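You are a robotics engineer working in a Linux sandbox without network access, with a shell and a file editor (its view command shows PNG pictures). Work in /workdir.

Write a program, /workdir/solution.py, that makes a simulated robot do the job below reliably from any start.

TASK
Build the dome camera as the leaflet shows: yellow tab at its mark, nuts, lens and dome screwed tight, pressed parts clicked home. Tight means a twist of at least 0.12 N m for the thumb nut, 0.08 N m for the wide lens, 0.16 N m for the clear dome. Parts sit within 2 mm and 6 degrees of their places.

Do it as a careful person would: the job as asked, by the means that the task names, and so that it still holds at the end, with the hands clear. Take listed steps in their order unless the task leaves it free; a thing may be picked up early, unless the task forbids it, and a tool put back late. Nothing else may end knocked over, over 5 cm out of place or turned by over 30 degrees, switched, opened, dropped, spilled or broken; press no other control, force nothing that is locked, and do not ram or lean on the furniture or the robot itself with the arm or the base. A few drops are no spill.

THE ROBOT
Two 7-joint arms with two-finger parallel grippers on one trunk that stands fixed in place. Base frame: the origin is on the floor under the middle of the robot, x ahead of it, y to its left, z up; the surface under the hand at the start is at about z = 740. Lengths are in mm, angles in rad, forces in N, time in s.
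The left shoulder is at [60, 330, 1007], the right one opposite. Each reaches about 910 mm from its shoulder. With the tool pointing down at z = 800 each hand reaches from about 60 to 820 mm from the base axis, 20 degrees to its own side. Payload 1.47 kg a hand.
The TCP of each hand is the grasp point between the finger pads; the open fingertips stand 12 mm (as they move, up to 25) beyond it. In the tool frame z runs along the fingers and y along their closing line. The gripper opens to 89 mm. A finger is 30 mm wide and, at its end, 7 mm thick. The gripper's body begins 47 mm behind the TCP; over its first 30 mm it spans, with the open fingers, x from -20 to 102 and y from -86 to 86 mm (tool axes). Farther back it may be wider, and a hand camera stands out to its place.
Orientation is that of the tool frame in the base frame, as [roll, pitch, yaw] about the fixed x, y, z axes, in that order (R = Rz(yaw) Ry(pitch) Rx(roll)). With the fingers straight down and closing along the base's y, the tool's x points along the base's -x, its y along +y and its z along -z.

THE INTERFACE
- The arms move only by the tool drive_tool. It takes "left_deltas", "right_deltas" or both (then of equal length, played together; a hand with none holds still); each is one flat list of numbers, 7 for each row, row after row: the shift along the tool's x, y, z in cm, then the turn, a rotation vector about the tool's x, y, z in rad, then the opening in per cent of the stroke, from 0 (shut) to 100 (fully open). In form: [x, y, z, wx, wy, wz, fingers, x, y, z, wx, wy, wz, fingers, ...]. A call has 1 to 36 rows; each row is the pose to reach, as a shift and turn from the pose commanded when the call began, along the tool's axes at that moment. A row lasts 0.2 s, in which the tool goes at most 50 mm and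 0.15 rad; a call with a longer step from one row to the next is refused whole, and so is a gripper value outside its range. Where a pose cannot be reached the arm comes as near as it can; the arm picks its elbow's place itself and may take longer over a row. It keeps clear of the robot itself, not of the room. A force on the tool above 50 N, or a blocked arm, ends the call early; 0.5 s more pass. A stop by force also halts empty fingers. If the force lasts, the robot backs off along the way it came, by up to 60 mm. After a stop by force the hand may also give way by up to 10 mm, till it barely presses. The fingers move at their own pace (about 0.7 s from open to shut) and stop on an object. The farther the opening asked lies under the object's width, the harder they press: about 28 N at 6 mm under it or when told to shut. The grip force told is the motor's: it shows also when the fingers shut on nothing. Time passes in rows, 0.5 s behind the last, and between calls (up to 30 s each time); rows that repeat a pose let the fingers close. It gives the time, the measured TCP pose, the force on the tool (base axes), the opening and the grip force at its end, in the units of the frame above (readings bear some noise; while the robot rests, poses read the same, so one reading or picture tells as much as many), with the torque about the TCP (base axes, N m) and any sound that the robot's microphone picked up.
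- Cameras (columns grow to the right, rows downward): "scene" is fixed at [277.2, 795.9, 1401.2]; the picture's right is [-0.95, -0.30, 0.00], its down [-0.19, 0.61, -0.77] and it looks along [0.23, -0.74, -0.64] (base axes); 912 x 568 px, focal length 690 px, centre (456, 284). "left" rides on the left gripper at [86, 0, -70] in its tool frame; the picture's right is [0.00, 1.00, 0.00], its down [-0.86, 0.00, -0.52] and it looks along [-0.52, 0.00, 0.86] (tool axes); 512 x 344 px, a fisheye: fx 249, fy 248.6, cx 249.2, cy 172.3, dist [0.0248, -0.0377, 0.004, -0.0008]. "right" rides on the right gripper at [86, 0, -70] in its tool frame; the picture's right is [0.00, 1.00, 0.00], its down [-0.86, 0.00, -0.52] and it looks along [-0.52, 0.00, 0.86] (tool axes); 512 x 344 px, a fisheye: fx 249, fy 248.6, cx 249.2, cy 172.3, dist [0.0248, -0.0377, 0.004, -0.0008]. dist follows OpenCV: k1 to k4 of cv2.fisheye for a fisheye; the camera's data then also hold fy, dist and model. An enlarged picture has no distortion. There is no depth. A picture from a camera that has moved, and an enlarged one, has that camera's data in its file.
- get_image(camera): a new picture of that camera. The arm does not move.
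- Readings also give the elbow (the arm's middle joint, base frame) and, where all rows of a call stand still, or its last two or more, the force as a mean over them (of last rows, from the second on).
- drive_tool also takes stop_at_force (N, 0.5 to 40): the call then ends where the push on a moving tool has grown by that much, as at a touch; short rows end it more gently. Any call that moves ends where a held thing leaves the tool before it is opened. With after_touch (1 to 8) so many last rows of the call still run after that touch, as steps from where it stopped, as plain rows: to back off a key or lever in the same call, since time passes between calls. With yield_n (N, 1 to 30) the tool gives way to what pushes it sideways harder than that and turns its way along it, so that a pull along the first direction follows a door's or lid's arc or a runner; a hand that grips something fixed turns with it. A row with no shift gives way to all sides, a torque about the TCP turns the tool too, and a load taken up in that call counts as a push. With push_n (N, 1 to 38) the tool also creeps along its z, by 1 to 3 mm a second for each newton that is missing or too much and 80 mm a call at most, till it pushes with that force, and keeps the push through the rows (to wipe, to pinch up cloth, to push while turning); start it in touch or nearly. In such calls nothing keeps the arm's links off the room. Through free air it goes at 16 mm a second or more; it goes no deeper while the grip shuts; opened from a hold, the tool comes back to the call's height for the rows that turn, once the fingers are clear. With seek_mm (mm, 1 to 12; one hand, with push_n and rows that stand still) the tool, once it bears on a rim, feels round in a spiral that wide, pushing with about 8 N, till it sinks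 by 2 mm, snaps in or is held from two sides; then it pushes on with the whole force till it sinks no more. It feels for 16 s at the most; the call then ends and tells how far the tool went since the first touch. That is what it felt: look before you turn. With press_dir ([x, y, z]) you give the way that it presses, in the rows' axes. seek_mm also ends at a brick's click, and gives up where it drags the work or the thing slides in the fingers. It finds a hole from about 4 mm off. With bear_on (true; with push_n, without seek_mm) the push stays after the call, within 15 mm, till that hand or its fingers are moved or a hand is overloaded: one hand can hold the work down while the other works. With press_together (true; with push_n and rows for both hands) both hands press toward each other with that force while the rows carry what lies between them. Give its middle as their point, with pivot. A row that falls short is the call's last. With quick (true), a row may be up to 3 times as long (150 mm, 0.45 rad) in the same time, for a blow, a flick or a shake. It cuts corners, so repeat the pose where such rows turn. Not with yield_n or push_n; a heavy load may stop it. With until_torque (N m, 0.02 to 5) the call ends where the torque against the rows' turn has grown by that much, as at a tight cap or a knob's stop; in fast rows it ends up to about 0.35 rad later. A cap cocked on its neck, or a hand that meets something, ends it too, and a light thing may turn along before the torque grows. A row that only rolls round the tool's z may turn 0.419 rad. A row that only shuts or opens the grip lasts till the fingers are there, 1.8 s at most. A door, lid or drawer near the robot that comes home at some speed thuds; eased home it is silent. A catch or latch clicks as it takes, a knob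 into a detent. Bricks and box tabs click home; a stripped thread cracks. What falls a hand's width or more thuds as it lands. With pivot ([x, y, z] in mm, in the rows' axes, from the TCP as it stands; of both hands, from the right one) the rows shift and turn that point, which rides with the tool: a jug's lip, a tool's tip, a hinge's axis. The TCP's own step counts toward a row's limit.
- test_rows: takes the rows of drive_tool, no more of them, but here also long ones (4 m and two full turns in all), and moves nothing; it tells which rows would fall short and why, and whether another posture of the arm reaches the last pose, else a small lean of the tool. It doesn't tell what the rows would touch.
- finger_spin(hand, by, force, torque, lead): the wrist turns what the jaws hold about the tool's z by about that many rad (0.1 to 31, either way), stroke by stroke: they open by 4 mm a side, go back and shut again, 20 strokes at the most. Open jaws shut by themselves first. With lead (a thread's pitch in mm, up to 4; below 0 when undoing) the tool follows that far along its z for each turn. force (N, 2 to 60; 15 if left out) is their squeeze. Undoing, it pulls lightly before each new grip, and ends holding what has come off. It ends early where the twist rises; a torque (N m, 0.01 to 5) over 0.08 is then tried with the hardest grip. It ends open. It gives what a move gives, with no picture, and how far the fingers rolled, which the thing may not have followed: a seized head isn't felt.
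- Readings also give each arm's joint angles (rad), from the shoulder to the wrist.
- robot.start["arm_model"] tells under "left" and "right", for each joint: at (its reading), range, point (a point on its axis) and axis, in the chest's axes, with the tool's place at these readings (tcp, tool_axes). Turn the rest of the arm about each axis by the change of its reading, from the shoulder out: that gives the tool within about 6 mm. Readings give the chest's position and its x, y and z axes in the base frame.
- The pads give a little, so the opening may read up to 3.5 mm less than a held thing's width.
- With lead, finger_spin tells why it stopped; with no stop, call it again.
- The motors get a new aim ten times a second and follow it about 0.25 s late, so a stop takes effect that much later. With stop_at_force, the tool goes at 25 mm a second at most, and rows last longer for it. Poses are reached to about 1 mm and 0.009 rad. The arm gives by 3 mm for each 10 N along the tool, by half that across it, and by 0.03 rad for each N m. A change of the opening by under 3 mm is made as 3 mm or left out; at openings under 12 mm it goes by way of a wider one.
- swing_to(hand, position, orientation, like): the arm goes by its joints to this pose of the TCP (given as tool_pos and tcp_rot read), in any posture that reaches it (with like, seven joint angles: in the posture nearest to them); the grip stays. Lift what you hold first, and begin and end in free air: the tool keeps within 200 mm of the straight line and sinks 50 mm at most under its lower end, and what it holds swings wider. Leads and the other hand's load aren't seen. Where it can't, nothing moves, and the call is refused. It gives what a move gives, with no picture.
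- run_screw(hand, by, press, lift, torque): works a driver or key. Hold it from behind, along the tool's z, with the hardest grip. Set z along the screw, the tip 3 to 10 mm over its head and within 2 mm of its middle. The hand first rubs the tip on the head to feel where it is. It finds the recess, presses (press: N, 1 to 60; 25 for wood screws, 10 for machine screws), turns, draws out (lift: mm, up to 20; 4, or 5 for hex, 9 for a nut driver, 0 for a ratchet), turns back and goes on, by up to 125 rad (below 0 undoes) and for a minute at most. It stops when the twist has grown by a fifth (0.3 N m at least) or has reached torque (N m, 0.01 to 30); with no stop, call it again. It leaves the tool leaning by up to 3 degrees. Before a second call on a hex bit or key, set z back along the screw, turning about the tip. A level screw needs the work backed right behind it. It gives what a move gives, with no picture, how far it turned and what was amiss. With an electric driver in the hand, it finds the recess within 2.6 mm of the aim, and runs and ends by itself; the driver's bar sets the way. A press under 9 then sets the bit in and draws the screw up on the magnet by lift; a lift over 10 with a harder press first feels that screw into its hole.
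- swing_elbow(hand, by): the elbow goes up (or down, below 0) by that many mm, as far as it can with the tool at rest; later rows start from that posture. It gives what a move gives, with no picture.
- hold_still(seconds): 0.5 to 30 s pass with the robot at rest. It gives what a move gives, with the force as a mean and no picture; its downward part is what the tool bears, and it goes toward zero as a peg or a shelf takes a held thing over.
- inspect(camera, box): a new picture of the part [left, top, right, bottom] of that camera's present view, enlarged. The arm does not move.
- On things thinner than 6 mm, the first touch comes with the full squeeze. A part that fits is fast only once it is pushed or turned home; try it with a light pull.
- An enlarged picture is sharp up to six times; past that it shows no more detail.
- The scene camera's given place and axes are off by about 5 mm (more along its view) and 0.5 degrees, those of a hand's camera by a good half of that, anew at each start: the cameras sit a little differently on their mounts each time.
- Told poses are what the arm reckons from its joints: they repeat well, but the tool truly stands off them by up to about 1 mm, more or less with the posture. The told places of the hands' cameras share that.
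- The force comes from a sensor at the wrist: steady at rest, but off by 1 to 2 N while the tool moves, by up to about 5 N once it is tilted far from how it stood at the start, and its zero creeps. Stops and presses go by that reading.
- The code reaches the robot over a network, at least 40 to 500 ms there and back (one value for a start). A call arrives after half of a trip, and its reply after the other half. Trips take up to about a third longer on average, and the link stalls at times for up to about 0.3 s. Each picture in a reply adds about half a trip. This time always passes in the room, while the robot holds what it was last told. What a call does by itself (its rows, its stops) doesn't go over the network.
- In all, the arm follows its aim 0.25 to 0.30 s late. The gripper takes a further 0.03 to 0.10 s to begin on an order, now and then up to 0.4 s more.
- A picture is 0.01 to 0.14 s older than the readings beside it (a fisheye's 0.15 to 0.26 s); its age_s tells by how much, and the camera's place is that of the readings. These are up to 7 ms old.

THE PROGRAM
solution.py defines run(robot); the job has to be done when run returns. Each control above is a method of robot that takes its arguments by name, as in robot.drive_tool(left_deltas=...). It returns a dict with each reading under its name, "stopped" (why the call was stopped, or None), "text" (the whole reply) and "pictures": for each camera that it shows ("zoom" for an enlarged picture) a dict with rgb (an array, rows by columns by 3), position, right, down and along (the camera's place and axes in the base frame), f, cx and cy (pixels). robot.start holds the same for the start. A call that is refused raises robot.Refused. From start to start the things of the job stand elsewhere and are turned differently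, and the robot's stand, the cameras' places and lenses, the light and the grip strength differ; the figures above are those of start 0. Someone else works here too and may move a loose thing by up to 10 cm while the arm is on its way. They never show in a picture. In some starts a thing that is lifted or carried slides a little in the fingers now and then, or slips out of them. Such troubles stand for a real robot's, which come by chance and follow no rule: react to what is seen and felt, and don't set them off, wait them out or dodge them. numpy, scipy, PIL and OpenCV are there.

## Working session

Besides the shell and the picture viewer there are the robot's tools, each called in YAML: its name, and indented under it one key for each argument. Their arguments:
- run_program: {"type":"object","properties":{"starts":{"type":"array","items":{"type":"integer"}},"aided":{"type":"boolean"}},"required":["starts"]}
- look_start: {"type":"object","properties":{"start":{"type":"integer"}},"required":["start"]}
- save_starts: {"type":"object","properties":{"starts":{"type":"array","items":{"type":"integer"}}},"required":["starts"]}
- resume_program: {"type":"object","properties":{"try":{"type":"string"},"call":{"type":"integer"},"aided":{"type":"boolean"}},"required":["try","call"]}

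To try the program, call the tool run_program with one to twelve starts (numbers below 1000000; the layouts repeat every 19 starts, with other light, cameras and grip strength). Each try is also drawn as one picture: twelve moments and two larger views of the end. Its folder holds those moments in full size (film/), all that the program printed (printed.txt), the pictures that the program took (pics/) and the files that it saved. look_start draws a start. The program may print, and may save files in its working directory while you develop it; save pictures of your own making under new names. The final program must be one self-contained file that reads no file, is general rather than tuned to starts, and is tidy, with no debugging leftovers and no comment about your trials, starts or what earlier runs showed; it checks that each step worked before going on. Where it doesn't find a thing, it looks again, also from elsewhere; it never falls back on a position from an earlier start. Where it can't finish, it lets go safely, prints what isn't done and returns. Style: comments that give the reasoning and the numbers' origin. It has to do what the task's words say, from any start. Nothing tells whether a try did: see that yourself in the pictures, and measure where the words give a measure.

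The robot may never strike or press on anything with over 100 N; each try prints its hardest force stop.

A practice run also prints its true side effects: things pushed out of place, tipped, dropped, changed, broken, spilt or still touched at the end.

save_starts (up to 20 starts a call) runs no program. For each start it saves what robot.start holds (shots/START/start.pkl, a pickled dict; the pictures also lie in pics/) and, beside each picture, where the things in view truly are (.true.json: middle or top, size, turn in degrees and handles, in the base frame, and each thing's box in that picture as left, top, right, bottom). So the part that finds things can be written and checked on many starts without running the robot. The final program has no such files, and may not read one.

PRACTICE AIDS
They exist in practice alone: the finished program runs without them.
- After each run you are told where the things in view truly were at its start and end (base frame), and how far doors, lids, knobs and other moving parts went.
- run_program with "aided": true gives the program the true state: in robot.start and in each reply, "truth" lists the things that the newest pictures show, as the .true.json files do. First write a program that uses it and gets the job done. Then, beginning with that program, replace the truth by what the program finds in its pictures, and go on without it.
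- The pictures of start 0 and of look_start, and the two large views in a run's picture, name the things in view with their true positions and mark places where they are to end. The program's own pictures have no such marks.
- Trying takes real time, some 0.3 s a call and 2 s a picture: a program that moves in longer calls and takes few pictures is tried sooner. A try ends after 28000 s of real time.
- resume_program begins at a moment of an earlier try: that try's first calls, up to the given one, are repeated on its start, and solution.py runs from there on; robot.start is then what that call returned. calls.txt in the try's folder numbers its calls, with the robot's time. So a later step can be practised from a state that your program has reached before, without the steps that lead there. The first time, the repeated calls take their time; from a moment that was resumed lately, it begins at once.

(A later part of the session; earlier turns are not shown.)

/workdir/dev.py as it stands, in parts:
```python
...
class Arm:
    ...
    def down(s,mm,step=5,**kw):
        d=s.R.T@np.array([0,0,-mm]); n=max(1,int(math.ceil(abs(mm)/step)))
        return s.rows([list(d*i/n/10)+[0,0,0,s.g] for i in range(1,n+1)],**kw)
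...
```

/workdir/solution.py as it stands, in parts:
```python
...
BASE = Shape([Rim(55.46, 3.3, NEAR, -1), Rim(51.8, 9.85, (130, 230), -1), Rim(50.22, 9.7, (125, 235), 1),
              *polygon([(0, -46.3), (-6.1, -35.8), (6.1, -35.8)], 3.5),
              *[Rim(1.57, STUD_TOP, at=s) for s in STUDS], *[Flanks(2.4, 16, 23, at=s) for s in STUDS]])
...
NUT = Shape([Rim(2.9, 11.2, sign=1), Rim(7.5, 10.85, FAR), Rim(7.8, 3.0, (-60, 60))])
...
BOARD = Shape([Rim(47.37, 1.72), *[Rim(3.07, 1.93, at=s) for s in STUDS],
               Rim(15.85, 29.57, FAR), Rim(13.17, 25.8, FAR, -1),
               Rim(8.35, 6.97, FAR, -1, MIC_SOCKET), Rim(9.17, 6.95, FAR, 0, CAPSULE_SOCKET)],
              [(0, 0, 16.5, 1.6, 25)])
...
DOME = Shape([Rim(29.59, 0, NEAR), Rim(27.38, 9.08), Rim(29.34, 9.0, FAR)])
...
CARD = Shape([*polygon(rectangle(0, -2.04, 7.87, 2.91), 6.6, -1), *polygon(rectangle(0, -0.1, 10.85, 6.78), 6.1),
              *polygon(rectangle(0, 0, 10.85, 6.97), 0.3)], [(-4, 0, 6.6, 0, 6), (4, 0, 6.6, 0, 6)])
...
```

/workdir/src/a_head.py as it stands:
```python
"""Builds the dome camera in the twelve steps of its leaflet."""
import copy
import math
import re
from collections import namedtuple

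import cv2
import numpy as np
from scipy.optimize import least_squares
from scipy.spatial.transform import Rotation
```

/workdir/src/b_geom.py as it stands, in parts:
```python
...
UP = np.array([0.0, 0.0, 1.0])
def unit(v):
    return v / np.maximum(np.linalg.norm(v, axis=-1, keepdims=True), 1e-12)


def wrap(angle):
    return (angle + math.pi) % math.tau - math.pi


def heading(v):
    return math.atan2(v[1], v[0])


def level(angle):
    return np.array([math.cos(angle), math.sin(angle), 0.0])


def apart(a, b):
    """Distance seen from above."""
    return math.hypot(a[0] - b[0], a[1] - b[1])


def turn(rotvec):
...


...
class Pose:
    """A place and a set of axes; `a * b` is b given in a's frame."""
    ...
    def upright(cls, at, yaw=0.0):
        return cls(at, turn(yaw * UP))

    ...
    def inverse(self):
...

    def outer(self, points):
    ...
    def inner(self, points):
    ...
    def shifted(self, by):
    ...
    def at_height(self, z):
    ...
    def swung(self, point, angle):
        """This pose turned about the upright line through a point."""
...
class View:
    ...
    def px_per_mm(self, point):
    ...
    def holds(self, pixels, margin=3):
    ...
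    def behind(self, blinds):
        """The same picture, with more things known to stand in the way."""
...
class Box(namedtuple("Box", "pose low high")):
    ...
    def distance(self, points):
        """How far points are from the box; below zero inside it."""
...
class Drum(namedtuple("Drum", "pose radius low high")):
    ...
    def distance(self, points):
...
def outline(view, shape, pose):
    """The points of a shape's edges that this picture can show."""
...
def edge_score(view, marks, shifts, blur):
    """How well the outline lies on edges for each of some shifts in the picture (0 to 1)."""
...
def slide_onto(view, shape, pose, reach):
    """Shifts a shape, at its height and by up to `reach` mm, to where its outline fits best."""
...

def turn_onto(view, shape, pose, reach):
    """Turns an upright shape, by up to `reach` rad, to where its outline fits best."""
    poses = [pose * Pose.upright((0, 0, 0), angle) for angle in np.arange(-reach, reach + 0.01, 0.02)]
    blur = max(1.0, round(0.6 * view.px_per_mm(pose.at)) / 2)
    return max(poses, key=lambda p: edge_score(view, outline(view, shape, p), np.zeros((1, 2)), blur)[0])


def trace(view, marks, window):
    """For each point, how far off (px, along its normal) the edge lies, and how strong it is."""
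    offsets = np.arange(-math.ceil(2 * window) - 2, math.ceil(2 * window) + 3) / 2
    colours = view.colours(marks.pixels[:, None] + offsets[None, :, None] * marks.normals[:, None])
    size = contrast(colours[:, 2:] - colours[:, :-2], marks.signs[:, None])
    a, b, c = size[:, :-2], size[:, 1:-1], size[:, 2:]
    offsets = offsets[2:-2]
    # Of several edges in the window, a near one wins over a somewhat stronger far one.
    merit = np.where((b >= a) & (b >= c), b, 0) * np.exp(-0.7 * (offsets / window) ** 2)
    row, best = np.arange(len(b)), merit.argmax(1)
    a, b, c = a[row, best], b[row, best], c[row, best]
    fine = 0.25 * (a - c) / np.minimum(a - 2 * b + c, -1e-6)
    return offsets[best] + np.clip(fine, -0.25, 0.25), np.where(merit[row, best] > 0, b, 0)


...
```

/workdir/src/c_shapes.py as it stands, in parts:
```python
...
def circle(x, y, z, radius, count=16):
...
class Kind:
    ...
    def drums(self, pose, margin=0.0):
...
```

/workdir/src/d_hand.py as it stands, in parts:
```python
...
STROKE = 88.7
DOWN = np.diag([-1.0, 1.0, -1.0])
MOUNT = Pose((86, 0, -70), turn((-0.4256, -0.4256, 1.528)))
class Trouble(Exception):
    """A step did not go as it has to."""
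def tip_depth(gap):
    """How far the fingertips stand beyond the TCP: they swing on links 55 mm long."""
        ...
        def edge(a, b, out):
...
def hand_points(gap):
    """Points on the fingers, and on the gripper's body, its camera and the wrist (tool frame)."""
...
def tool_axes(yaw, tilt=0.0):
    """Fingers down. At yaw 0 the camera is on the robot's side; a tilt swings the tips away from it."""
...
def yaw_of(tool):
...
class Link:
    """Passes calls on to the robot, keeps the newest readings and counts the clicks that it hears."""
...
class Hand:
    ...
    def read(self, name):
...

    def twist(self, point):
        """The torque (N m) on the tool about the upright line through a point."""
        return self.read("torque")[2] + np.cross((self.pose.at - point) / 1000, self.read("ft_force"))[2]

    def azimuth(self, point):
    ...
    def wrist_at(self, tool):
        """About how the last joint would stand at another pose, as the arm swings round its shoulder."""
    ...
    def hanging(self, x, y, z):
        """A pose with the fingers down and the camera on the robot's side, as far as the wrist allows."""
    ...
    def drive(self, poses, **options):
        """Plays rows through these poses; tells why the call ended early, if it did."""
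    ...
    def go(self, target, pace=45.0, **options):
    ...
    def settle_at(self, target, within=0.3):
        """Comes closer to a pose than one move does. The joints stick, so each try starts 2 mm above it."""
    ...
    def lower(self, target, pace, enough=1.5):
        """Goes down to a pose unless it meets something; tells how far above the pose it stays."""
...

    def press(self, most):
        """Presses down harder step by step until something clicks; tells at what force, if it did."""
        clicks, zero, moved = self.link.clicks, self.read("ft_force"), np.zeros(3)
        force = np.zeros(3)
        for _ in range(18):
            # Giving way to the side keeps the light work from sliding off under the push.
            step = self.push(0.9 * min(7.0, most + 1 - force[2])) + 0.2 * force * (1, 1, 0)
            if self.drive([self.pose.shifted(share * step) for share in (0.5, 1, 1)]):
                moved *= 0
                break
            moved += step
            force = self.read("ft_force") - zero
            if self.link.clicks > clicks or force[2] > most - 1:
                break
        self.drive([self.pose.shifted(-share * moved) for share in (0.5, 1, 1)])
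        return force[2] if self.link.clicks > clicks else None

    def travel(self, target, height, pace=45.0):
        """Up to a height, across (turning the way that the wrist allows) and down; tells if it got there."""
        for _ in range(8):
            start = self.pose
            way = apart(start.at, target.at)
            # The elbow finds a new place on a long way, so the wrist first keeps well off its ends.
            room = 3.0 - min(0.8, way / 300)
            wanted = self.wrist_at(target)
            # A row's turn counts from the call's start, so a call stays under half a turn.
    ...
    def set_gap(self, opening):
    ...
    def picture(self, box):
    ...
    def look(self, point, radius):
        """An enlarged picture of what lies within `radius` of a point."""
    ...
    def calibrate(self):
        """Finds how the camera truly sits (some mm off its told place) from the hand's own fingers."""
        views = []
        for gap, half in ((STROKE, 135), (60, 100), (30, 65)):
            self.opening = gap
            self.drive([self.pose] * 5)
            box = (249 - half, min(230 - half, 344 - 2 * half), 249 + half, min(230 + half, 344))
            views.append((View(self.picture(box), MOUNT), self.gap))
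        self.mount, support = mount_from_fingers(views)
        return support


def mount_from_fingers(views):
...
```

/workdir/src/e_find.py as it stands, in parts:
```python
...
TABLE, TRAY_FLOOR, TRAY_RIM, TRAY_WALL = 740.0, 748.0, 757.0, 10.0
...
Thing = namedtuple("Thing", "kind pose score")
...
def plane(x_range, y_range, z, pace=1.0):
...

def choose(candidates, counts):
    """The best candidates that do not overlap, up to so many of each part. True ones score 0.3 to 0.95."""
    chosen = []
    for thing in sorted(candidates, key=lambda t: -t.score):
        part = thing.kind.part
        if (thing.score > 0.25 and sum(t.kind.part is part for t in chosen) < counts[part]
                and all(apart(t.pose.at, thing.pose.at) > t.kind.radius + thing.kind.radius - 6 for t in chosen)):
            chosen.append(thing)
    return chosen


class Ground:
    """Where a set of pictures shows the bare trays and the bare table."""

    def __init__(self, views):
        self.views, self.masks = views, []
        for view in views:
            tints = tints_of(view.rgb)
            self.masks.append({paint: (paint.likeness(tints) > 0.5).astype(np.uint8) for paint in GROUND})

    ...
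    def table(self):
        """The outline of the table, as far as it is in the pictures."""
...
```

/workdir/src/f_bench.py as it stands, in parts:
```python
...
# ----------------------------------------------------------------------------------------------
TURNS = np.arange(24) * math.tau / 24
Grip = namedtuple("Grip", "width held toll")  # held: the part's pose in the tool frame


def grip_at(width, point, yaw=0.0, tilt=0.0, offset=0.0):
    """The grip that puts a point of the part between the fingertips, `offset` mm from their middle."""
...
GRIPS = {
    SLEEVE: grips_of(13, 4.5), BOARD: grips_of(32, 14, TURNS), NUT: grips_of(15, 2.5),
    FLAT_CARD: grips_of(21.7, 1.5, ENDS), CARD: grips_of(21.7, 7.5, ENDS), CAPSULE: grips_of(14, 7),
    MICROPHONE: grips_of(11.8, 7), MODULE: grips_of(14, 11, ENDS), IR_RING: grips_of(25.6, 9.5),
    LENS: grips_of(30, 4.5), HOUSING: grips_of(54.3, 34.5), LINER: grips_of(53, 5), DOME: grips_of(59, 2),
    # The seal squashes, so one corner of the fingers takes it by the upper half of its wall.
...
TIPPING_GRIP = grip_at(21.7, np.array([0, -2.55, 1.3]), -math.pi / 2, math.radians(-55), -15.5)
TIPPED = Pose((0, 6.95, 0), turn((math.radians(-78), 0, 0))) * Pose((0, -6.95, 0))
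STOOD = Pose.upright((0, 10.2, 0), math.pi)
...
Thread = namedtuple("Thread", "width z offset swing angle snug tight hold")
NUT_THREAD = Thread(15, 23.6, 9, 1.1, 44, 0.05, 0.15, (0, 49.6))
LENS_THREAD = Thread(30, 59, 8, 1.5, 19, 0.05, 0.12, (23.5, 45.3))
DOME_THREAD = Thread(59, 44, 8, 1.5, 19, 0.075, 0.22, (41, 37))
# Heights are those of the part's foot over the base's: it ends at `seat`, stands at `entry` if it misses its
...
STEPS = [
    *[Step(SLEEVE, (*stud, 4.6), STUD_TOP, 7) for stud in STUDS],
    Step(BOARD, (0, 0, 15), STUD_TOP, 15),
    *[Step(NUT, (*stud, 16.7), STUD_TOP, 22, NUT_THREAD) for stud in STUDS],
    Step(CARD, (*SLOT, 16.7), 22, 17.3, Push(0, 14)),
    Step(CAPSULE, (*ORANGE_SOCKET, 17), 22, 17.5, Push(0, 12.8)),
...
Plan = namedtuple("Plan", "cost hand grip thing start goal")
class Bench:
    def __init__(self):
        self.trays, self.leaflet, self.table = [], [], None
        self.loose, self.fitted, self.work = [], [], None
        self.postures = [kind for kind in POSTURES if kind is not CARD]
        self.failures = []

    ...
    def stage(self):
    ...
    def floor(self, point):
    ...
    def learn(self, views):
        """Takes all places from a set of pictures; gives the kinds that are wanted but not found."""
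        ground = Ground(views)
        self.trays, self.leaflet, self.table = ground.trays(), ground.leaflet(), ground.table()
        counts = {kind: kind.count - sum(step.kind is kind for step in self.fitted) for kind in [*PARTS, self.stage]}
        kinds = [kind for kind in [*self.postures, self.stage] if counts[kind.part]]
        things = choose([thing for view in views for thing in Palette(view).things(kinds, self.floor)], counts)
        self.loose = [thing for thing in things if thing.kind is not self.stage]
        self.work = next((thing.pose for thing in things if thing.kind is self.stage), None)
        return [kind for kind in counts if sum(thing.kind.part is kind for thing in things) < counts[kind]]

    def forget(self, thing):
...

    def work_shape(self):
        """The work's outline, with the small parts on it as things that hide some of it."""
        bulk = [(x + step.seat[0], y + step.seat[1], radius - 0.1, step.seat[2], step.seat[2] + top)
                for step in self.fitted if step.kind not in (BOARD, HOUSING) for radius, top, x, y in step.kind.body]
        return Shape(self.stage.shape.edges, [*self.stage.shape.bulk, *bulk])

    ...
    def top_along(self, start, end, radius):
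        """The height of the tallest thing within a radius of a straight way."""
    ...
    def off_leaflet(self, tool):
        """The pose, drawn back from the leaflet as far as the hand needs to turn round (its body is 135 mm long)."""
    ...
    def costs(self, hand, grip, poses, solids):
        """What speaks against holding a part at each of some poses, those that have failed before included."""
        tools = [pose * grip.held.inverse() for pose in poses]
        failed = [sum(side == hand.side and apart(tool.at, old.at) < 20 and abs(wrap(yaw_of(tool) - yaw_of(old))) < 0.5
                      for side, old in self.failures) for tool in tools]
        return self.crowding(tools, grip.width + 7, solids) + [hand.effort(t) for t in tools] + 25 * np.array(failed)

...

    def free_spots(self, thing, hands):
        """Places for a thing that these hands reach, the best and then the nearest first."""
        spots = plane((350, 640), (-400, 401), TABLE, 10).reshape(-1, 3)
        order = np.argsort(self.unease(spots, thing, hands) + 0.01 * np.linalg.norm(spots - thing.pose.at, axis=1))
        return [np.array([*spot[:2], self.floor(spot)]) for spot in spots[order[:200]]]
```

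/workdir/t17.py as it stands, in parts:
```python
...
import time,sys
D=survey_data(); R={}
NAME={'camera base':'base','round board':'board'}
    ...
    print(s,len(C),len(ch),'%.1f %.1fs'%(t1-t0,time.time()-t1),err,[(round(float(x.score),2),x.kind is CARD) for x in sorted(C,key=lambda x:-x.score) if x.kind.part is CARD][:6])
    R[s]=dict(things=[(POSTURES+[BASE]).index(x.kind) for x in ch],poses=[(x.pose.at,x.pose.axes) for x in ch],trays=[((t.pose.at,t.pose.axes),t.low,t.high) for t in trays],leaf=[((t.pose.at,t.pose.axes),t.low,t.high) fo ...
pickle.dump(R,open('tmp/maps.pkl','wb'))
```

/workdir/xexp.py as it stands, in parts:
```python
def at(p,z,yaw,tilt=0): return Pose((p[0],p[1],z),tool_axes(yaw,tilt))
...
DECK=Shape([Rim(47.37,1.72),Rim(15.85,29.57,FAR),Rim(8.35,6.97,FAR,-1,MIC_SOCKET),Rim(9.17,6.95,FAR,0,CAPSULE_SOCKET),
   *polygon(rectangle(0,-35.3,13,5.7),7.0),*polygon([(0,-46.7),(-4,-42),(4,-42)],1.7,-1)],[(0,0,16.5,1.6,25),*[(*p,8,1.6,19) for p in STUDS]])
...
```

```bash
cd /workdir && python3 - <<'EOF'
p='src/d_hand.py'; s=open(p).read()
a=s.index('    def press(self, most):'); b=s.index('    def travel(')
s=s[:a]+'''    def press(self, touch, most):
        """From over a pose of first touch, presses down harder step by step until something clicks."""
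        clicks, zero, moved = self.link.clicks, self.read("ft_force"), np.zeros(3)
        if self.lower(touch.shifted(-4 * UP), 1.2, 7) > 7:
            raise Trouble("the fingers meet something before they can press")
        for _ in range(18):
            force = self.read("ft_force") - zero
            if self.link.clicks > clicks or force[2] > most - 1:
                break
            # Giving way to the side keeps the light work from sliding off under the push.
            step = self.push(0.9 * min(7.0, most + 0.5 - force[2])) + 0.2 * force * (1, 1, 0)
            moved += step
            if self.drive([self.pose.shifted(share * step) for share in (0.5, 1, 1)]):
                return
        self.drive([self.pose.shifted(-share * moved) for share in (0.5, 1, 1)])

'''+s[b:]
open(p,'w').write(s)

p='src/e_find.py'; s=open(p).read()
a=s.index('def choose('); b=s.index('class Ground')
s=s[:a]+'''def choose(candidates, counts):
    """The best candidates that do not overlap, up to so many of each part. True ones score 0.3 to 0.95."""
    def votes(thing):
        """A wrong kind has a wrong height, so pictures from different sides disagree on its place."""
        agreeing = sorted(t.score for t in candidates if t.kind is thing.kind and apart(t.pose.at, thing.pose.at) < 3)
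        return thing.score + 0.5 * sum(agreeing[-3:-1])

    chosen = []
    for thing in sorted((t for t in candidates if t.score > 0.25), key=votes, reverse=True):
        part = thing.kind.part
        if (sum(t.kind.part is part for t in chosen) < counts[part]
                and all(apart(t.pose.at, thing.pose.at) > t.kind.radius + thing.kind.radius - 6 for t in chosen)):
            chosen.append(thing)
    return chosen


'''+s[b:]
open(p,'w').write(s)

p='src/f_bench.py'; s=open(p).read()
s=s.replace('''        self.postures = [kind for kind in POSTURES if kind is not CARD]
''','').replace('[*self.postures, self.stage]','[*POSTURES, self.stage]')
s=s.replace('''TURNS = np.arange(24) * math.tau / 24
''','''TURNS = np.arange(24) * math.tau / 24
SPARE = 8.0  # the jaws open this much wider than a part
''').replace("grip.width + 7,","grip.width + SPARE,")
s=s.replace("LENS_THREAD = Thread(30, 59, 8,","LENS_THREAD = Thread(30, 59, 0,").replace("DOME_THREAD = Thread(59, 44, 8,","DOME_THREAD = Thread(59, 44, 0,")
a=s.index('    def free_spots(')
s=s[:a]+'''    def free_spots(self, thing, hands, within=math.inf):
        """Places for a thing that both hands reach, the best and then the nearest first."""
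        spots = plane((350, 640), (-400, 401), TABLE, 10).reshape(-1, 3)
        ways = np.linalg.norm(spots - thing.pose.at, axis=1)
        order = np.argsort(self.unease(spots, thing, hands) + 0.01 * ways)
        return [np.array([*spot[:2], self.floor(spot)]) for spot in spots[order[ways[order] < within][:300]]]


'''
open(p,'w').write(s)
EOF
cat > src/g_job.py <<'EOF'
# ----------------------------------------------------------------------------------------------
# Looking, taking and putting down
# ----------------------------------------------------------------------------------------------
Load = namedtuple("Load", "kind width held origin")
# From 960 mm a picture covers 300 mm ahead by 320 mm across. The second round looks between the first one's places.
SURVEY_ROUNDS = ([(336, 120), (486, 120), (650, 120), (650, 420), (486, 420), (336, 420)],
                 [(400, 20), (570, 20), (570, 270), (570, 520), (400, 520), (400, 270)])


class Worker:
    def __init__(self, robot):
        self.link = Link(robot)
        self.hands = [Hand(self.link, side) for side in ("left", "right")]
        self.bench = Bench()

    def other(self, hand):
        return self.hands[hand is self.hands[0]]

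    def safe_height(self, hand, start, end):
        """The TCP's height at which a hand and its load pass 12 mm over what stands between two poses."""
        def over(points, radius):
            return self.bench.top_along(start.at, end.at, radius) + 12 - min((points @ p.axes[2]).min() for p in (start, end))

        fingers, body = hand_points(min(hand.gap, hand.opening))
        if hand.load:
            # A load is carried low, so that it does not fall far if it slips.
            lowest = np.r_[fingers, hand.load.held.outer(circle(0, 0, 0, hand.load.kind.radius))]
            return max(over(lowest, np.linalg.norm(lowest[:, :2], axis=1).max() + 20), over(body, 200))
        # An empty hand also clears the tallest loose part, wherever someone may have put it.
        return max(over(fingers, 80), over(body, 200), TRAY_FLOOR + DOME.height + 33)

    def move_over(self, hand, tool):
        """Takes a hand over all things and round the leaflet, till it hangs over a pose."""
        start, stops = hand.pose, [tool]
        if abs(hand.wrist_at(tool) - hand.wrist) > 0.3:
            stops = [*(self.bench.off_leaflet(p) for p in (start, tool) if self.bench.off_leaflet(p) is not p), tool]
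        for stop in stops:
            stop = stop.at_height(max(stop.at[2], self.safe_height(hand, stop, stop)))
            arrived = hand.travel(stop, self.safe_height(hand, hand.pose, stop), 24 if hand.load else 45)
        if not arrived:
            self.bench.failures.append((hand.side, tool))
            raise Trouble(f"the {hand.side} hand does not reach its place")

    def park(self, hand):
        spot = np.array([380.0, 380.0 * hand.outward, 980.0])
        if np.linalg.norm(hand.pose.at - spot) > 30:
            yaw = yaw_of(hand.pose) + hand.azimuth(spot) - hand.azimuth(hand.pose.at)
            self.move_over(hand, Pose(spot, tool_axes(yaw - hand.outward * 0.4 * hand.wrist)))

    def approach(self, hand, tool):
        self.park(self.other(hand))
        self.move_over(hand, tool)

    def survey(self):
        """Looks over the whole table; a second time, from other places, if something is missing."""
        views = []
        for places in SURVEY_ROUNDS:
            for hand in self.hands:
                self.park(self.other(hand))
                for x, y in places:
                    hand.opening = STROKE
                    hand.travel(hand.hanging(x, hand.outward * y, 960), 960)
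                    views.append(hand.view((121, 0, 377, 220)))
                    if hand.mount is MOUNT:
                        hand.calibrate()
                        views[-1].camera = views[-1].tool * hand.mount
            if not self.bench.learn(views):
                break
        if not self.bench.work:
            raise Trouble(f"the {self.bench.stage.name} is not to be seen")

    def find_work(self, hand):
        """Measures where the work stands now: it is light, and each step shifts or turns it a little."""
        bench, shape = self.bench, self.bench.work_shape()
        pose = bench.work.at_height(bench.floor(bench.work.at))
        view = hand.look(pose.at + 15 * UP, 68)
        if hand.load:
            view = view.behind(hand.load.kind.drums(view.tool * hand.load.held, 1.0))
        pose = slide_onto(view, shape, pose, 7)
        if bench.stage.marks:
            pose = slide_onto(view, shape, turn_onto(view, shape, pose, 0.6), 1.5)
        fit = settle([(view, shape)], pose, (5, 5, 0.3, 1e-3, 1e-3, 0.05 if bench.stage.marks else 1e-3))
        if fit.support < 0.4:
            raise Trouble(f"the {bench.stage.name} is not where it was")
        bench.work = Pose.upright(fit.pose.at, fit.pose.yaw)
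        return bench.work

    def find_part(self, hand, thing, pose):
        kind = thing.kind
        near = [solid for solid in self.bench.solids(thing) if solid.distance(pose.at) < kind.radius + 40]
        view = hand.look(pose.at + kind.height / 2 * UP, kind.radius + 14).behind(near)
        pose = slide_onto(view, kind.shape, pose.at_height(self.bench.floor(pose.at)), 7)
        if kind.marks:
            pose = turn_onto(view, kind.shape, pose, 0.3)
        fit = settle([(view, kind.shape)], pose, (5, 5, 0.4, 1e-3, 1e-3, 0.1 if kind.marks else 1e-3))
        if fit.support < 0.4:
            raise Trouble(f"the {kind.name} is not where it was")
        return Pose.upright(fit.pose.at, fit.pose.yaw)

    def find_load(self, hand):
        """Measures how the held part sits between the fingers."""
        load, kind = hand.load, hand.load.kind
        if not hand.holds(load.width):
            raise Trouble(f"the {kind.name} is no longer in the hand")
        view = hand.look((hand.pose * load.held).at + kind.height / 2 * UP, kind.radius + 10)
        prior = view.tool * load.held
        slack = (1, 1, 0.4, 0.02, 0.02, 0.04 if kind is BOARD else 1e-3)
        fit = settle([(view, kind.shape)], slide_onto(view, kind.shape, prior, 2.5), slack, prior=prior)
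        if fit.support < 0.35 or apart(fit.pose.at, prior.at) > 2:
            raise Trouble(f"the {kind.name} has slid in the fingers")
        held = Pose(view.tool.inner(fit.pose.at), load.held.axes @ turn(wrap(fit.pose.yaw - prior.yaw) * UP))
        hand.load = load._replace(held=held)

    def close_on(self, hand, tool, width):
        """Goes down round a part of this width and shuts the jaws on it."""
        hand.go(tool.at_height(hand.pose.at[2]))
        if hand.lower(tool, 5) < 1.5:
            hand.settle_at(tool, 0.7)
            hand.set_gap(0)
            if hand.holds(width):
                return
        self.bench.failures.append((hand.side, tool))
        raise Trouble("the fingers do not get round the part")

    def pick(self, plan):
        hand, grip, thing = plan.hand, plan.grip, plan.thing
        hand.opening = grip.width + SPARE
        self.approach(hand, plan.start * grip.held.inverse())
        pose = self.find_work(hand) if thing.kind is self.bench.stage else self.find_part(hand, thing, plan.start)
        self.close_on(hand, pose * grip.held.inverse(), grip.width)
        # The jaws centre the part between them; along their pads it stays where it was seen.
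        seen = hand.pose.inner(pose.at)
        hand.load = Load(thing.kind, grip.width, Pose((seen[0], grip.held.at[1], seen[2]), grip.held.axes), pose)
        self.bench.forget(thing)

    def let_go(self, hand, width):
        hand.set_gap(width + SPARE)
        hand.load = None
        hand.go(hand.pose.at_height(max(hand.pose.at[2], self.safe_height(hand, hand.pose, hand.pose))), 12)

    def put_down(self, hand, pose):
        tool = pose * hand.load.held.inverse()
        self.move_over(hand, tool)
        hand.lower(tool.shifted(4 * UP), 4)
        hand.lower(tool.shifted(-3 * UP), 1.2, 5)
        self.let_go(hand, hand.load.width)

    def relay(self, plan):
        """Moves a loose part to another place on the table."""
        self.pick(plan)
        self.put_down(plan.hand, plan.goal)
        self.bench.loose.append(plan.thing._replace(pose=plan.goal))
        return self.bench.loose[-1]

    def withdraw(self):
        """Puts back what a hand carries, lets go of all else, and parks both hands."""
        for hand in self.hands:
            if hand.load and hand.holds(hand.load.width):
                with contextlib.suppress(Trouble):
                    self.put_down(hand, hand.load.origin)
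            hand.load = None
            if hand.pose.at[2] < 900:
                hand.set_gap(hand.gap + SPARE if hand.gap > 1.2 else 0)
                hand.go(hand.pose * Pose((0, 0, -45)), 12)
        for hand in self.hands:
            with contextlib.suppress(Trouble):
                self.park(hand)


# ----------------------------------------------------------------------------------------------
# The steps of the leaflet
# ----------------------------------------------------------------------------------------------
PECKS = [np.zeros(3), *circle(0, 0, 0, 0.8, 6)]
# A hand screws from its own side of the work, 1.12 rad off straight ahead; the other one then has room to
# come in from opposite and hold the work down.
SCREW_SIDE = 1.12


class Builder(Worker):
    def best_plan(self, things, goals, hands):
        """A part is built in with the fingers upright, if it has such a grip."""
        kind = things[0].kind
        grips = [grip for grip in GRIPS[kind] if grip.held.lean < 0.1] or GRIPS[kind]
        return min((self.bench.plan(thing, goals, hands, grips) for thing in things), key=lambda plan: plan.cost)

    def loose(self, kind):
        things = [thing for thing in self.bench.loose if thing.kind.part is kind]
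        if not things:
            raise Trouble(f"no {kind.name} is to be seen")
        return things

    def bring_near(self, kind, goals):
        """Plans a part's way to the work. One that is far off or hemmed in is first moved to a free spot."""
        things = [self.stand_card(thing) if thing.kind is FLAT_CARD else thing for thing in self.loose(kind)]
        direct = self.best_plan(things, goals, self.hands)
        if direct.cost < 25:
            return direct
        spot = self.bench.free_spots(direct.thing, self.hands)[0]
        with self.bench.leaving_out(direct.thing):
            moved = [Thing(kind, Pose.upright(spot, yaw), 1) for yaw in (TURNS[::4] if kind.marks else [0])]
            onward = self.best_plan(moved, goals, self.hands)
        ends = [onward.thing.pose] if kind.marks else [Pose.upright(spot, yaw) for yaw in TURNS]
        relay = min((self.bench.plan(thing, ends, self.hands, GRIPS[kind]) for thing in things), key=lambda p: p.cost)
        if relay.cost + onward.cost > direct.cost - 15:
            return direct
        return self.best_plan([self.relay(relay)], goals, self.hands)

    def stand_card(self, thing):
        """Lays the card with its lower edge away from a shoulder, where there is room, and tips it onto that edge."""
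        bench, solids = self.bench, self.bench.solids(thing)
        options = [(hand, thing.pose) for hand in self.hands]
        options += [(hand, Pose.upright(spot, hand.azimuth(spot) - math.pi / 2))
                    for spot in bench.free_spots(thing, self.hands)[::10] for hand in self.hands]
        hand, pose = min(options, key=lambda o: bench.costs(o[0], TIPPING_GRIP, [o[1], o[1] * TIPPED], solids).sum())
        if pose is not thing.pose:
            thing = self.relay(bench.plan(thing, [pose], self.hands, GRIPS[FLAT_CARD]))
        self.pick(Plan(0, hand, TIPPING_GRIP, thing, thing.pose, None))
        flat = hand.load.origin
        self.put_down(hand, flat * TIPPED)
        bench.loose.append(Thing(CARD, flat * STOOD, 1))
        return bench.loose[-1]

    def work_spot(self, within):
        """The best place on the bare table for the work, and how much better it is than the present one."""
        bench = self.bench
        thing = Thing(bench.stage, bench.work, 1)
        spots = [spot for spot in bench.free_spots(thing, self.hands, within) if spot[2] == TABLE and spot[0] > 415]
        spots = np.array([bench.work.at, *spots[:1]])
        unease = bench.unease(spots, thing, self.hands)
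        return spots[unease.argmin()], unease[0] - unease.min()

    def place_base(self):
        """Moves the base to where both hands reach it with room to spare, unless it stands there already."""
        bench = self.bench
        spot, gain = self.work_spot(math.inf)
        if gain > 15:
            goals = [Pose.upright(spot, yaw) for yaw in TURNS]
            plan = bench.plan(Thing(BASE, bench.work, 1), goals, self.hands, GRIPS[BASE])
            self.pick(plan)
            bench.work = None
            self.put_down(plan.hand, plan.goal)
            bench.work = plan.goal

    def present(self, hand, step):
        """Turns the work on the table, by the board's column, till a nut's stud is on this hand's side."""
        bench = self.bench
        yaw = hand.outward * SCREW_SIDE - heading(step.seat)
        if step.kind is NUT and abs(wrap(bench.work.yaw - yaw)) > 0.35:
            goal = Pose.upright(self.work_spot(25)[0], yaw)
            self.pick(bench.plan(Thing(DECK, bench.work, 1), [goal], [hand], GRIPS[DECK]))
            held, width, hand.load = hand.load.held, hand.load.width, None
            hand.travel((goal * held.inverse()).at_height(hand.pose.at[2]), hand.pose.at[2], 10)
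            bench.work = hand.pose * held
            self.let_go(hand, width)
            self.find_work(hand)

    def screw_axis(self, hand, step):
        """A frame on a thread's axis; its x points to the side from which the hand works."""
        work = self.bench.work
        axis = work.outer((*step.seat[:2], 0))
        return Pose.upright(axis, heading(axis - work.at) if step.kind is NUT else hand.outward * SCREW_SIDE)

    def put_on(self, step):
        """Fetches a step's part and sets it into its place; gives the hand that did it."""
        bench, kind, screwed = self.bench, step.kind, isinstance(step.fastening, Thread)
        rest = np.array([*step.seat[:2], step.rest])
        goals = [bench.work * Pose.upright(rest + 30 * screwed * UP, yaw) for yaw in ([0] if kind.marks else TURNS)]
        plan = self.bring_near(kind, goals)
        hand = plan.hand
        if screwed:
            self.present(hand, step)
            goal = self.screw_axis(hand, step) * Pose.upright(step.rest * UP, 0.45)
            plan = self.best_plan([plan.thing], [goal], [hand])
        place = bench.work.inverse() * plan.goal
        self.pick(plan)
        if not any(self.insert(hand, step, self.take_aim(hand, place)) for _ in range(3)):
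            bench.failures.append((hand.side, hand.pose))
            raise Trouble(f"the {kind.name} does not go in")
        bench.fitted.append(step)
        width, axis, hand.load = hand.load.width, (hand.pose * hand.load.held).at, None
        if screwed:
            self.stroke(hand, axis, 0.9, step.fastening.snug)
        self.let_go(hand, width)
        return hand

    def take_aim(self, hand, place):
        """Measures the work and the held part from one pose, so that the camera's errors cancel."""
        tool = self.bench.work * place * hand.load.held.inverse()
        aside = tool.shifted((33 + 0.3 * hand.load.kind.radius) * level(yaw_of(tool)))
        self.approach(hand, aside.at_height(self.safe_height(hand, aside, tool)))
        self.find_load(hand)
        return self.find_work(hand) * place * hand.load.held.inverse()

    def insert(self, hand, step, tool):
        """Lowers the held part to its rest, pecking round the aim if it meets the rim; tells if it went in."""
        hover = tool.shifted((step.entry + 2 - step.rest) * UP)
        hand.go(tool.at_height(hand.pose.at[2]), 24)
        if hand.lower(hover, 5) > 1.5:
            return False
        deep = 3 + min(2.5, 0.55 * (step.entry - step.rest))
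        for peck in PECKS:
            hand.settle_at(hover.shifted(peck))
            if hand.lower(tool.shifted(peck - 3 * UP), 1.2, deep) < deep:
                return True
            hand.go(hand.pose.at_height(hover.at[2]), 5)
        return False

    def standing_proud(self, hand, step):
        """How far a step's part stands over its seat, by a picture. One that is not there has to be fetched anew."""
        bench, kind = self.bench, step.kind
        seat = self.find_work(hand) * Pose(step.seat)
        blinds = [drum for other in bench.fitted if other is not step
                  for drum in other.kind.drums(bench.work * Pose(other.seat), -0.5)]
        view = hand.look(seat.at + kind.height / 2 * UP, kind.radius + 12).behind(blinds)
        poses = [seat.shifted(z * UP) for z in np.arange(-1, step.rest - step.seat[2] + 3, 0.4)]
        fit = settle([(view, kind.shape)], best_of(view, kind.shape, poses),
                     (0.5, 0.5, 1, 0.01, 0.01, 0.1 if kind.marks else 1e-3))
        if fit.support < 0.3 or apart(fit.pose.at, seat.at) > 2:
            bench.fitted.remove(step)
            raise Trouble(f"the {kind.name} is not in its place")
        return fit.pose.at[2] - seat.at[2]

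    def press_home(self, hand, step):
        """Presses a part with the fingertips. The task's push fits take up to 45 N; the robot stops at 50 N."""
        bench, grip = self.bench, grip_at(step.fastening.gap, step.fastening.z * UP)
        poses = [bench.work * Pose.upright((*step.seat[:2], step.rest), yaw) for yaw in TURNS]
        tools = [pose * grip.held.inverse() for pose in poses]
        costs = bench.costs(hand, grip, poses, bench.solids()) + [abs(hand.wrist_at(t) - hand.wrist) for t in tools]
        tool, hand.opening = tools[costs.argmin()], grip.width
        self.approach(hand, tool)
        hand.lower(tool.shifted(4 * UP), 5)
        hand.settle_at(tool.shifted(4 * UP), 0.6)
        hand.press(tool, 47)
        hand.go(tool.at_height(self.safe_height(hand, tool, tool)), 12)

    def stroke(self, hand, axis, angle, snug):
        """Shuts the jaws and turns them clockwise with a light push; tells if the twist rose to `snug`."""
        start, hand.opening = hand.pose, 0
        arc = [start.swung(axis, -a) for a in np.linspace(0, angle, math.ceil(angle / 0.38) + 1)]
        push = hand.push(5)
        stopped = hand.drive([start, *(p.shifted(push) for p in arc), arc[-1].shifted(0.2 * push)],
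                             quick=True, until_torque=snug)
        return bool(stopped)

    def run_down(self, hand, step):
        """Turns a nut, lens or dome stroke by stroke till it is snug."""
        thread = step.fastening
        wrench = grip_at(thread.width, thread.z * UP, 0, 0, thread.offset).held.inverse()
        hand.opening = thread.width + SPARE
        self.approach(hand, self.screw_axis(hand, step) * wrench)
        self.find_work(hand)
        self.close_on(hand, self.screw_axis(hand, step) * wrench, thread.width)
        for count in range(math.ceil(0.65 * thread.angle / thread.swing)):
            axis, hand.opening = self.screw_axis(hand, step), thread.width + SPARE - 2
            now = wrap(yaw_of(hand.pose) - axis.yaw)
            back = [(axis * wrench).swung(axis.at, a) for a in np.linspace(now, thread.swing, 2 + int((thread.swing - now) / 0.38))]
            hand.drive([hand.pose, *back[1:], back[-1]], quick=True)
            snug = self.stroke(hand, axis.at, 2 * thread.swing, thread.snug)
            if not hand.holds(thread.width):
                raise Trouble(f"the {step.kind.name} is no longer between the fingers")
            if snug:
                break
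            if count % 3 == 2:
                self.find_work(hand)
        self.let_go(hand, thread.width)

    def hold_down(self, hand, side, step):
        """Leans a hand's shut fingertips on the work with 18 N, at 45 degrees and from opposite `side`."""
        radius, z = step.fastening.hold
        axes = turn((side + math.pi - hand.outward * math.pi / 2) * UP) @ turn((-hand.outward * math.pi / 4, 0, 0)) @ DOWN
        tool = Pose(self.bench.work.at - radius * level(side) + z * UP - tip_depth(0) * axes[:, 2], axes)
        hand.opening = 0
        self.move_over(hand, tool * Pose((0, 0, -80)))
        hand.go(tool.shifted(5 * UP) * Pose((0, 0, -8)), 20)
        hand.go(tool.shifted(5 * UP), 5, stop_at_force=6)
        if not 0.5 < hand.lower(tool.shifted(-5 * UP), 1.2, 8) < 8:
            raise Trouble("the holding hand finds no hold")
        way = unit(0.15 * level(side) - UP) @ axes
        hand.drive([hand.pose] * 6, push_n=18, bear_on=True, press_dir=[float(v) for v in way])

    def tighten(self, hand, step):
        """Twists a part on, by the wrist's torque reading, while the other hand holds; tells if it got tight."""
        thread, helper = step.fastening, self.other(hand)
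        # The hand stands 9 mm off the axis with its camera outward, and turns 0.35 rad to either side at most.
        wrench = grip_at(thread.width, thread.z * UP, math.pi + 0.35, 0, -9).held.inverse()
        hand.opening = thread.width + SPARE
        self.approach(hand, self.screw_axis(hand, step) * wrench)
        self.find_work(hand)
        axis = self.screw_axis(hand, step)
        zero = hand.twist(axis.at)
        self.close_on(hand, axis * wrench, thread.width)
        self.hold_down(helper, axis.yaw, step)
        twist, turned = 0.0, 0.0
        while twist < thread.tight and turned < 0.7:
            angle = 0.1 if twist < 0.6 * thread.tight else 0.05
            if hand.drive([hand.pose.swung(axis.at, -share * angle) for share in (0.5, 1, 1)]):
                raise Trouble("the hands are in each other's way")
            twist, turned = hand.twist(axis.at) - zero, turned + angle
        hand.set_gap(thread.width + SPARE)
        helper.go(helper.pose * Pose((0, 0, -80)), 12)
        self.let_go(hand, thread.width)
        return twist >= thread.tight

    def screw_home(self, hand, step):
        for _ in range(3):
            self.present(hand, step)
            self.run_down(hand, step)
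            self.present(hand, step)
            if self.tighten(hand, step):
                return
        raise Trouble(f"the {step.kind.name} does not get tight")

    def do(self, step, clicks):
        bench = self.bench
        if bench.stage is BASE:
            self.place_base()
        if step in bench.fitted:
            hand = min(self.hands, key=lambda h: apart(h.shoulder, bench.work.at))
            hand.opening = 60
            self.approach(hand, hand.hanging(*bench.work.at[:2] + (20, 0), 0))
        else:
            hand = self.put_on(step)
        proud = self.standing_proud(hand, step)
        if step.fastening:
            if isinstance(step.fastening, Thread):
                self.screw_home(hand, step)
            elif self.link.clicks == clicks:
                self.press_home(hand, step)
            proud = self.standing_proud(hand, step)
        if proud > 2:
            raise Trouble(f"the {step.kind.name} stands {proud:.1f} mm too high")

    def build(self):
        """Does the steps in order. After any trouble it lets go, looks over the table and tries again."""
        lost = True
        for step in STEPS:
            clicks = self.link.clicks
            for _ in range(5):
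                try:
                    if lost:
                        self.survey()
                    lost = False
                    self.do(step, clicks)
                    break
                except Trouble as trouble:
                    print(f"{step.kind.name}: {trouble}")
                    lost = True
                    self.withdraw()
            else:
                return STEPS[STEPS.index(step):]
        return []


def run(robot):
    builder = Builder(robot)
    undone = builder.build()
    builder.withdraw()
    print("Not done: " + ", ".join(step.kind.name for step in undone) if undone else "The dome camera is built.")
EOF
python3 - <<'EOF'
p='/workdir/src/a_head.py'; s=open(p).read()
s=s.replace("import copy\n","import contextlib\nimport copy\n"); open(p,'w').write(s)
p='/workdir/src/b_geom.py'; s=open(p).read()
a=s.index('def turn_onto('); b=s.index('def trace(')
s=s[:a]+'''def best_of(view, shape, poses):
    """Of poses about half a millimetre apart, that at which a shape's outline fits best."""
    blur = max(1.0, round(0.6 * view.px_per_mm(poses[0].at)) / 2)
    return max(poses, key=lambda p: edge_score(view, outline(view, shape, p), np.zeros((1, 2)), blur)[0])


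def turn_onto(view, shape, pose, reach):
    """Turns an upright shape, by up to `reach` rad, to where its outline fits best."""
    return best_of(view, shape, [pose.swung(pose.at, angle) for angle in np.arange(-reach, reach + 0.01, 0.02)])


'''+s[b:]
open(p,'w').write(s)
p='/workdir/src/d_hand.py'; s=open(p).read()
s=s.replace('''    def twist(self, point):''','''    def holds(self, width):
        """The pads give, so the opening reads up to 3.5 mm less than a held thing's width."""
        return max(1.2, width - 4.5) < self.gap < width + 2

    def twist(self, point):''')
s=s.replace('''        self.mount, support = mount_from_fingers(views)
        return support
''','''        mount, support = mount_from_fingers(views)
        if support > 0.55:
            self.mount = mount
''')
open(p,'w').write(s)
p='/workdir/src/f_bench.py'; s=open(p).read()
s=s.replace('''    def work_shape(self):''','''    @contextlib.contextmanager
    def leaving_out(self, thing):
        loose = self.loose
        self.forget(thing)
        yield
        self.loose = loose

    def work_shape(self):''')
open(p,'w').write(s)
EOF
cat > xlog.py <<'EOF'


# ---------------- development only: tracing ----------------
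import time, pickle, os, traceback, json
np.set_printoptions(precision=2, suppress=True, linewidth=200)
_T=open('trace.txt','w',buffering=1); _S=dict(n=0,clock=0,depth=0,truth=[],link=None,fit=None,t0=time.time())
def log(*a): print('%4d %6.1f'%(_S['n'],_S['clock']),' '*_S['depth'],*a,file=_T)
_call0=Link.call
def _call(self,name,**k):
    _S['n']+=1; _S['link']=self
    r=_call0(self,name,**k)
    if 'clock' in r: _S['clock']=r['clock']
    if r.get('truth'): _S['truth']=r['truth']
    extra=' '.join(l for l in r['text'].split('\n') if not l.startswith(('left_','right_','chest','clock','left joints','right joints','stopped in','stops so','truth')))
    if name=='drive_tool':
        s='left' if 'left_deltas' in k else 'right'; o={a:b for a,b in k.items() if not a.endswith('deltas') and a!='press_dir'}
        P=Pose(r[s+'_tool_pos'],Rotation.from_euler('xyz',r[s+'_tcp_rot']).as_matrix())
        log('.',s[0].upper(),len(k[s+'_deltas'])//7,P.at,'y%.2f l%.2f w%.2f'%(yaw_of(P),P.lean,r[s+'_joint angles'][6]),'g%.1f'%r[s+'_finger_gap'],np.array(r[s+'_ft_force']),o or '',('STOP '+r['stopped'].split('; the comm')[0][:110]) if r['stopped'] else '',extra[:140])
    elif 'heard' in extra: log('.',name,extra[-80:])
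    return r
Link.call=_call
_view0=Hand.view; _V=open('views.jsonl','w',buffering=1)
def _view(self,box):
    v=_view0(self,box); v.n=_S['n']
    print(json.dumps(dict(n=v.n,side=self.side,gap=self.gap,cam=[v.camera.at.tolist(),v.camera.axes.tolist()],tool=[v.tool.at.tolist(),v.tool.axes.tolist()],truth=_S['truth'])),file=_V)
    return v
Hand.view=_view
_NAME={'base':'camera base','board':'round board','housing':'camera shell','base with its board':'camera base','base with its housing':'camera base'}
def _err(kind,p):
    c=[t for t in _S['truth'] if t['name']==_NAME.get(kind.name,kind.name) and 'centre' in t]
    if not c: return ''
    t=min(c,key=lambda t:apart(t['centre'],p.at))
    return 'true-fit %s yaw %.1f'%(np.r_[t['centre'][:2],t['foot_top_z'][0]]-p.at,math.degrees(wrap(math.radians(t['yaw'])-p.yaw)))
_settle0=settle
def settle(sights,pose,slack,*a,**k):
    f=_settle0(sights,pose,slack,*a,**k)
    if _S.get('kind'):
        kind=_S['kind'][-1]; pr=k.get('prior') or _S['exp'][-1]
        log('FIT',kind.name,'view',getattr(sights[0][0],'n','?'),f.pose.at,'yaw %.1f lean %.3f sup %.2f n %d'%(math.degrees(f.pose.yaw),f.pose.lean,f.support,f.count),'moved',f.pose.at-pr.at,'%.1f'%math.degrees(wrap(f.pose.yaw-pr.yaw)),_err(kind,f.pose))
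    return f
_S['kind']=[]; _S['exp']=[]
def _fmt(x):
    if isinstance(x,Hand): return x.side
    if isinstance(x,Step): return '%s@%s'%(x.kind.name,np.array(x.seat))
    if isinstance(x,Kind): return x.name
    if isinstance(x,Thing): return '%s%s'%(x.kind.name,x.pose.at.round())
    if isinstance(x,Plan): return 'Plan(%.1f %s %s y%.2f held%s lean%.2f -> %s)'%(x.cost,x.hand.side,_fmt(x.thing),x.start.yaw,x.grip.held.at,x.grip.held.lean,x.goal and (x.goal.at,round(x.goal.yaw,2)))
    if isinstance(x,Pose): return '%s'%x.at
    if isinstance(x,(float,np.floating)): return '%.3f'%x
    if isinstance(x,list): return '[%d]'%len(x)
    return str(x)
def _wrap(cls,name,ctx=None):
    f0=getattr(cls,name)
    def f(self,*a,**k):
        if not ctx or name=='standing_proud': log(name.upper(),*map(_fmt,a))
        if ctx: c=ctx(self,*a); _S['kind'].append(c[0]); _S['exp'].append(c[1])
        _S['depth']+=1
        try: r=f0(self,*a,**k)
        except Trouble as e:
            if not hasattr(e,'logged'): log('TROUBLE',name,e); e.logged=True
            raise
        finally:
            _S['depth']-=1
            if ctx: _S['kind'].pop(); _S['exp'].pop()
        if r is not None and (not ctx or name=='standing_proud'): log('=',name,_fmt(r))
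        return r
    setattr(cls,name,f)
for _n in 'survey pick put_down relay withdraw close_on'.split(): _wrap(Worker,_n)
for _n in 'stand_card present insert press_home run_down hold_down tighten do'.split(): _wrap(Builder,_n)
_wrap(Worker,'find_work',lambda s,h:(s.bench.stage,s.bench.work))
_wrap(Worker,'find_part',lambda s,h,t,p:(t.kind,p))
_wrap(Worker,'find_load',lambda s,h:(h.load.kind,h.pose*h.load.held))
_wrap(Builder,'standing_proud',lambda s,h,st:(st.kind,s.bench.work*Pose(st.seat)))
_wrap(Hand,'lower')
_tw0=Hand.twist
def _tw(self,p):
    r=_tw0(self,p); log('twist %.3f'%r); return r
Hand.twist=_tw
_mf0=mount_from_fingers
def mount_from_fingers(v):
    r=_mf0(v); log('CAL',r[0].at,'sup %.2f'%r[1]); return r
_learn0=Bench.learn
def _learn(self,views):
    m=_learn0(self,views)
    log('LEARN',len(views),'missing',[k.name for k in m],'work',self.work and (self.work.at,round(self.work.yaw,2)),'leaflet',[(l.pose.at[0].round(),round(l.pose.yaw,2)) for l in self.leaflet],'trays',len(self.trays))
    log('  ',' '.join('%s%s%.2f'%(t.kind.name.split()[-1]+('(st)' if t.kind is CARD else ''),t.pose.at[:2].round(),t.score) for t in self.loose))
    return m
Bench.learn=_learn
_run0=run
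def run(robot):
    try: _run0(robot)
    except Exception: log(traceback.format_exc()); raise
    finally: log('END real %.0f cpu %.0f'%(time.time()-_S['t0'],time.process_time()))
EOF
./mk.sh && sed -i 's/^    R\[s\]=dict/    CC[s]=[((POSTURES+[BASE]).index(x.kind),x.pose.at,x.pose.axes,x.score) for x in C]; print("   card flat:",[x.kind is FLAT_CARD for x in ch if x.kind.part is CARD])\n    R[s]=dict/; s/^D=survey_data(); R={}/D=survey_data(); R={}; CC={}/' t17.py && echo "pickle.dump(CC,open('tmp/cands2.pkl','wb'))" >> t17.py && timeout 570 python3 t17.py | cut -c1-150
```

```text
20 221 18 2.3 29.0s [] [(0.75, False), (0.69, True), (0.68, False), (0.68, False), (0.66, False), (0.61, True)]
   card flat: [True]
21 226 18 2.0 28.6s [('night module', 1.6, 9)] [(0.79, False), (0.77, False), (0.74, False), (0.72, False), (0.62, True), (0.54, True)]
   card flat: [True]
22 221 18 2.2 25.2s [] [(0.7, True), (0.68, False), (0.64, True), (0.63, False), (0.63, False), (0.41, False)]
   card flat: [True]
29 222 18 1.7 26.4s [] [(0.74, False), (0.73, False), (0.67, True), (0.66, False), (0.48, True), (0.43, True)]
   card flat: [True]
30 217 18 2.1 25.7s [] [(0.69, False), (0.65, False), (0.63, True), (0.58, True), (0.56, False), (0.47, True)]
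   card flat: [True]
31 215 18 1.7 24.3s [('spacer sleeve', 3.4, 0), ('board', 5.0, 0), ('drying capsule', 2.8, 0), ('thumb nut', 2.7, 0), ('microphone', 3.3, 0), ('night 
   card flat: [True]
32 202 18 1.4 22.1s [] [(0.85, False), (0.81, False), (0.8, False), (0.73, False), (0.65, True), (0.57, True)]
   card flat: [True]
33 227 18 1.5 23.5s [('spacer sleeve', 3.3, 0)] [(0.78, False), (0.76, False), (0.75, False), (0.67, False), (0.65, True), (0.52, True)]
   card flat: [True]
34 226 18 1.6 23.4s [] [(0.72, False), (0.67, False), (0.66, False), (0.65, True), (0.6, True), (0.59, False)]
   card flat: [True]
35 207 18 1.8 22.4s [] [(0.79, False), (0.72, False), (0.7, False), (0.66, False), (0.62, True), (0.58, True)]
   card flat: [True]
36 209 18 1.5 20.1s [('thumb nut', 2.8, 0)] [(0.7, False), (0.69, False), (0.66, True), (0.51, True), (0.36, False), (0.28, False)]
   card flat: [True]
37 238 18 1.6 21.6s [] [(0.81, False), (0.77, False), (0.73, False), (0.72, False), (0.67, True), (0.65, False)]
   card flat: [True]
```

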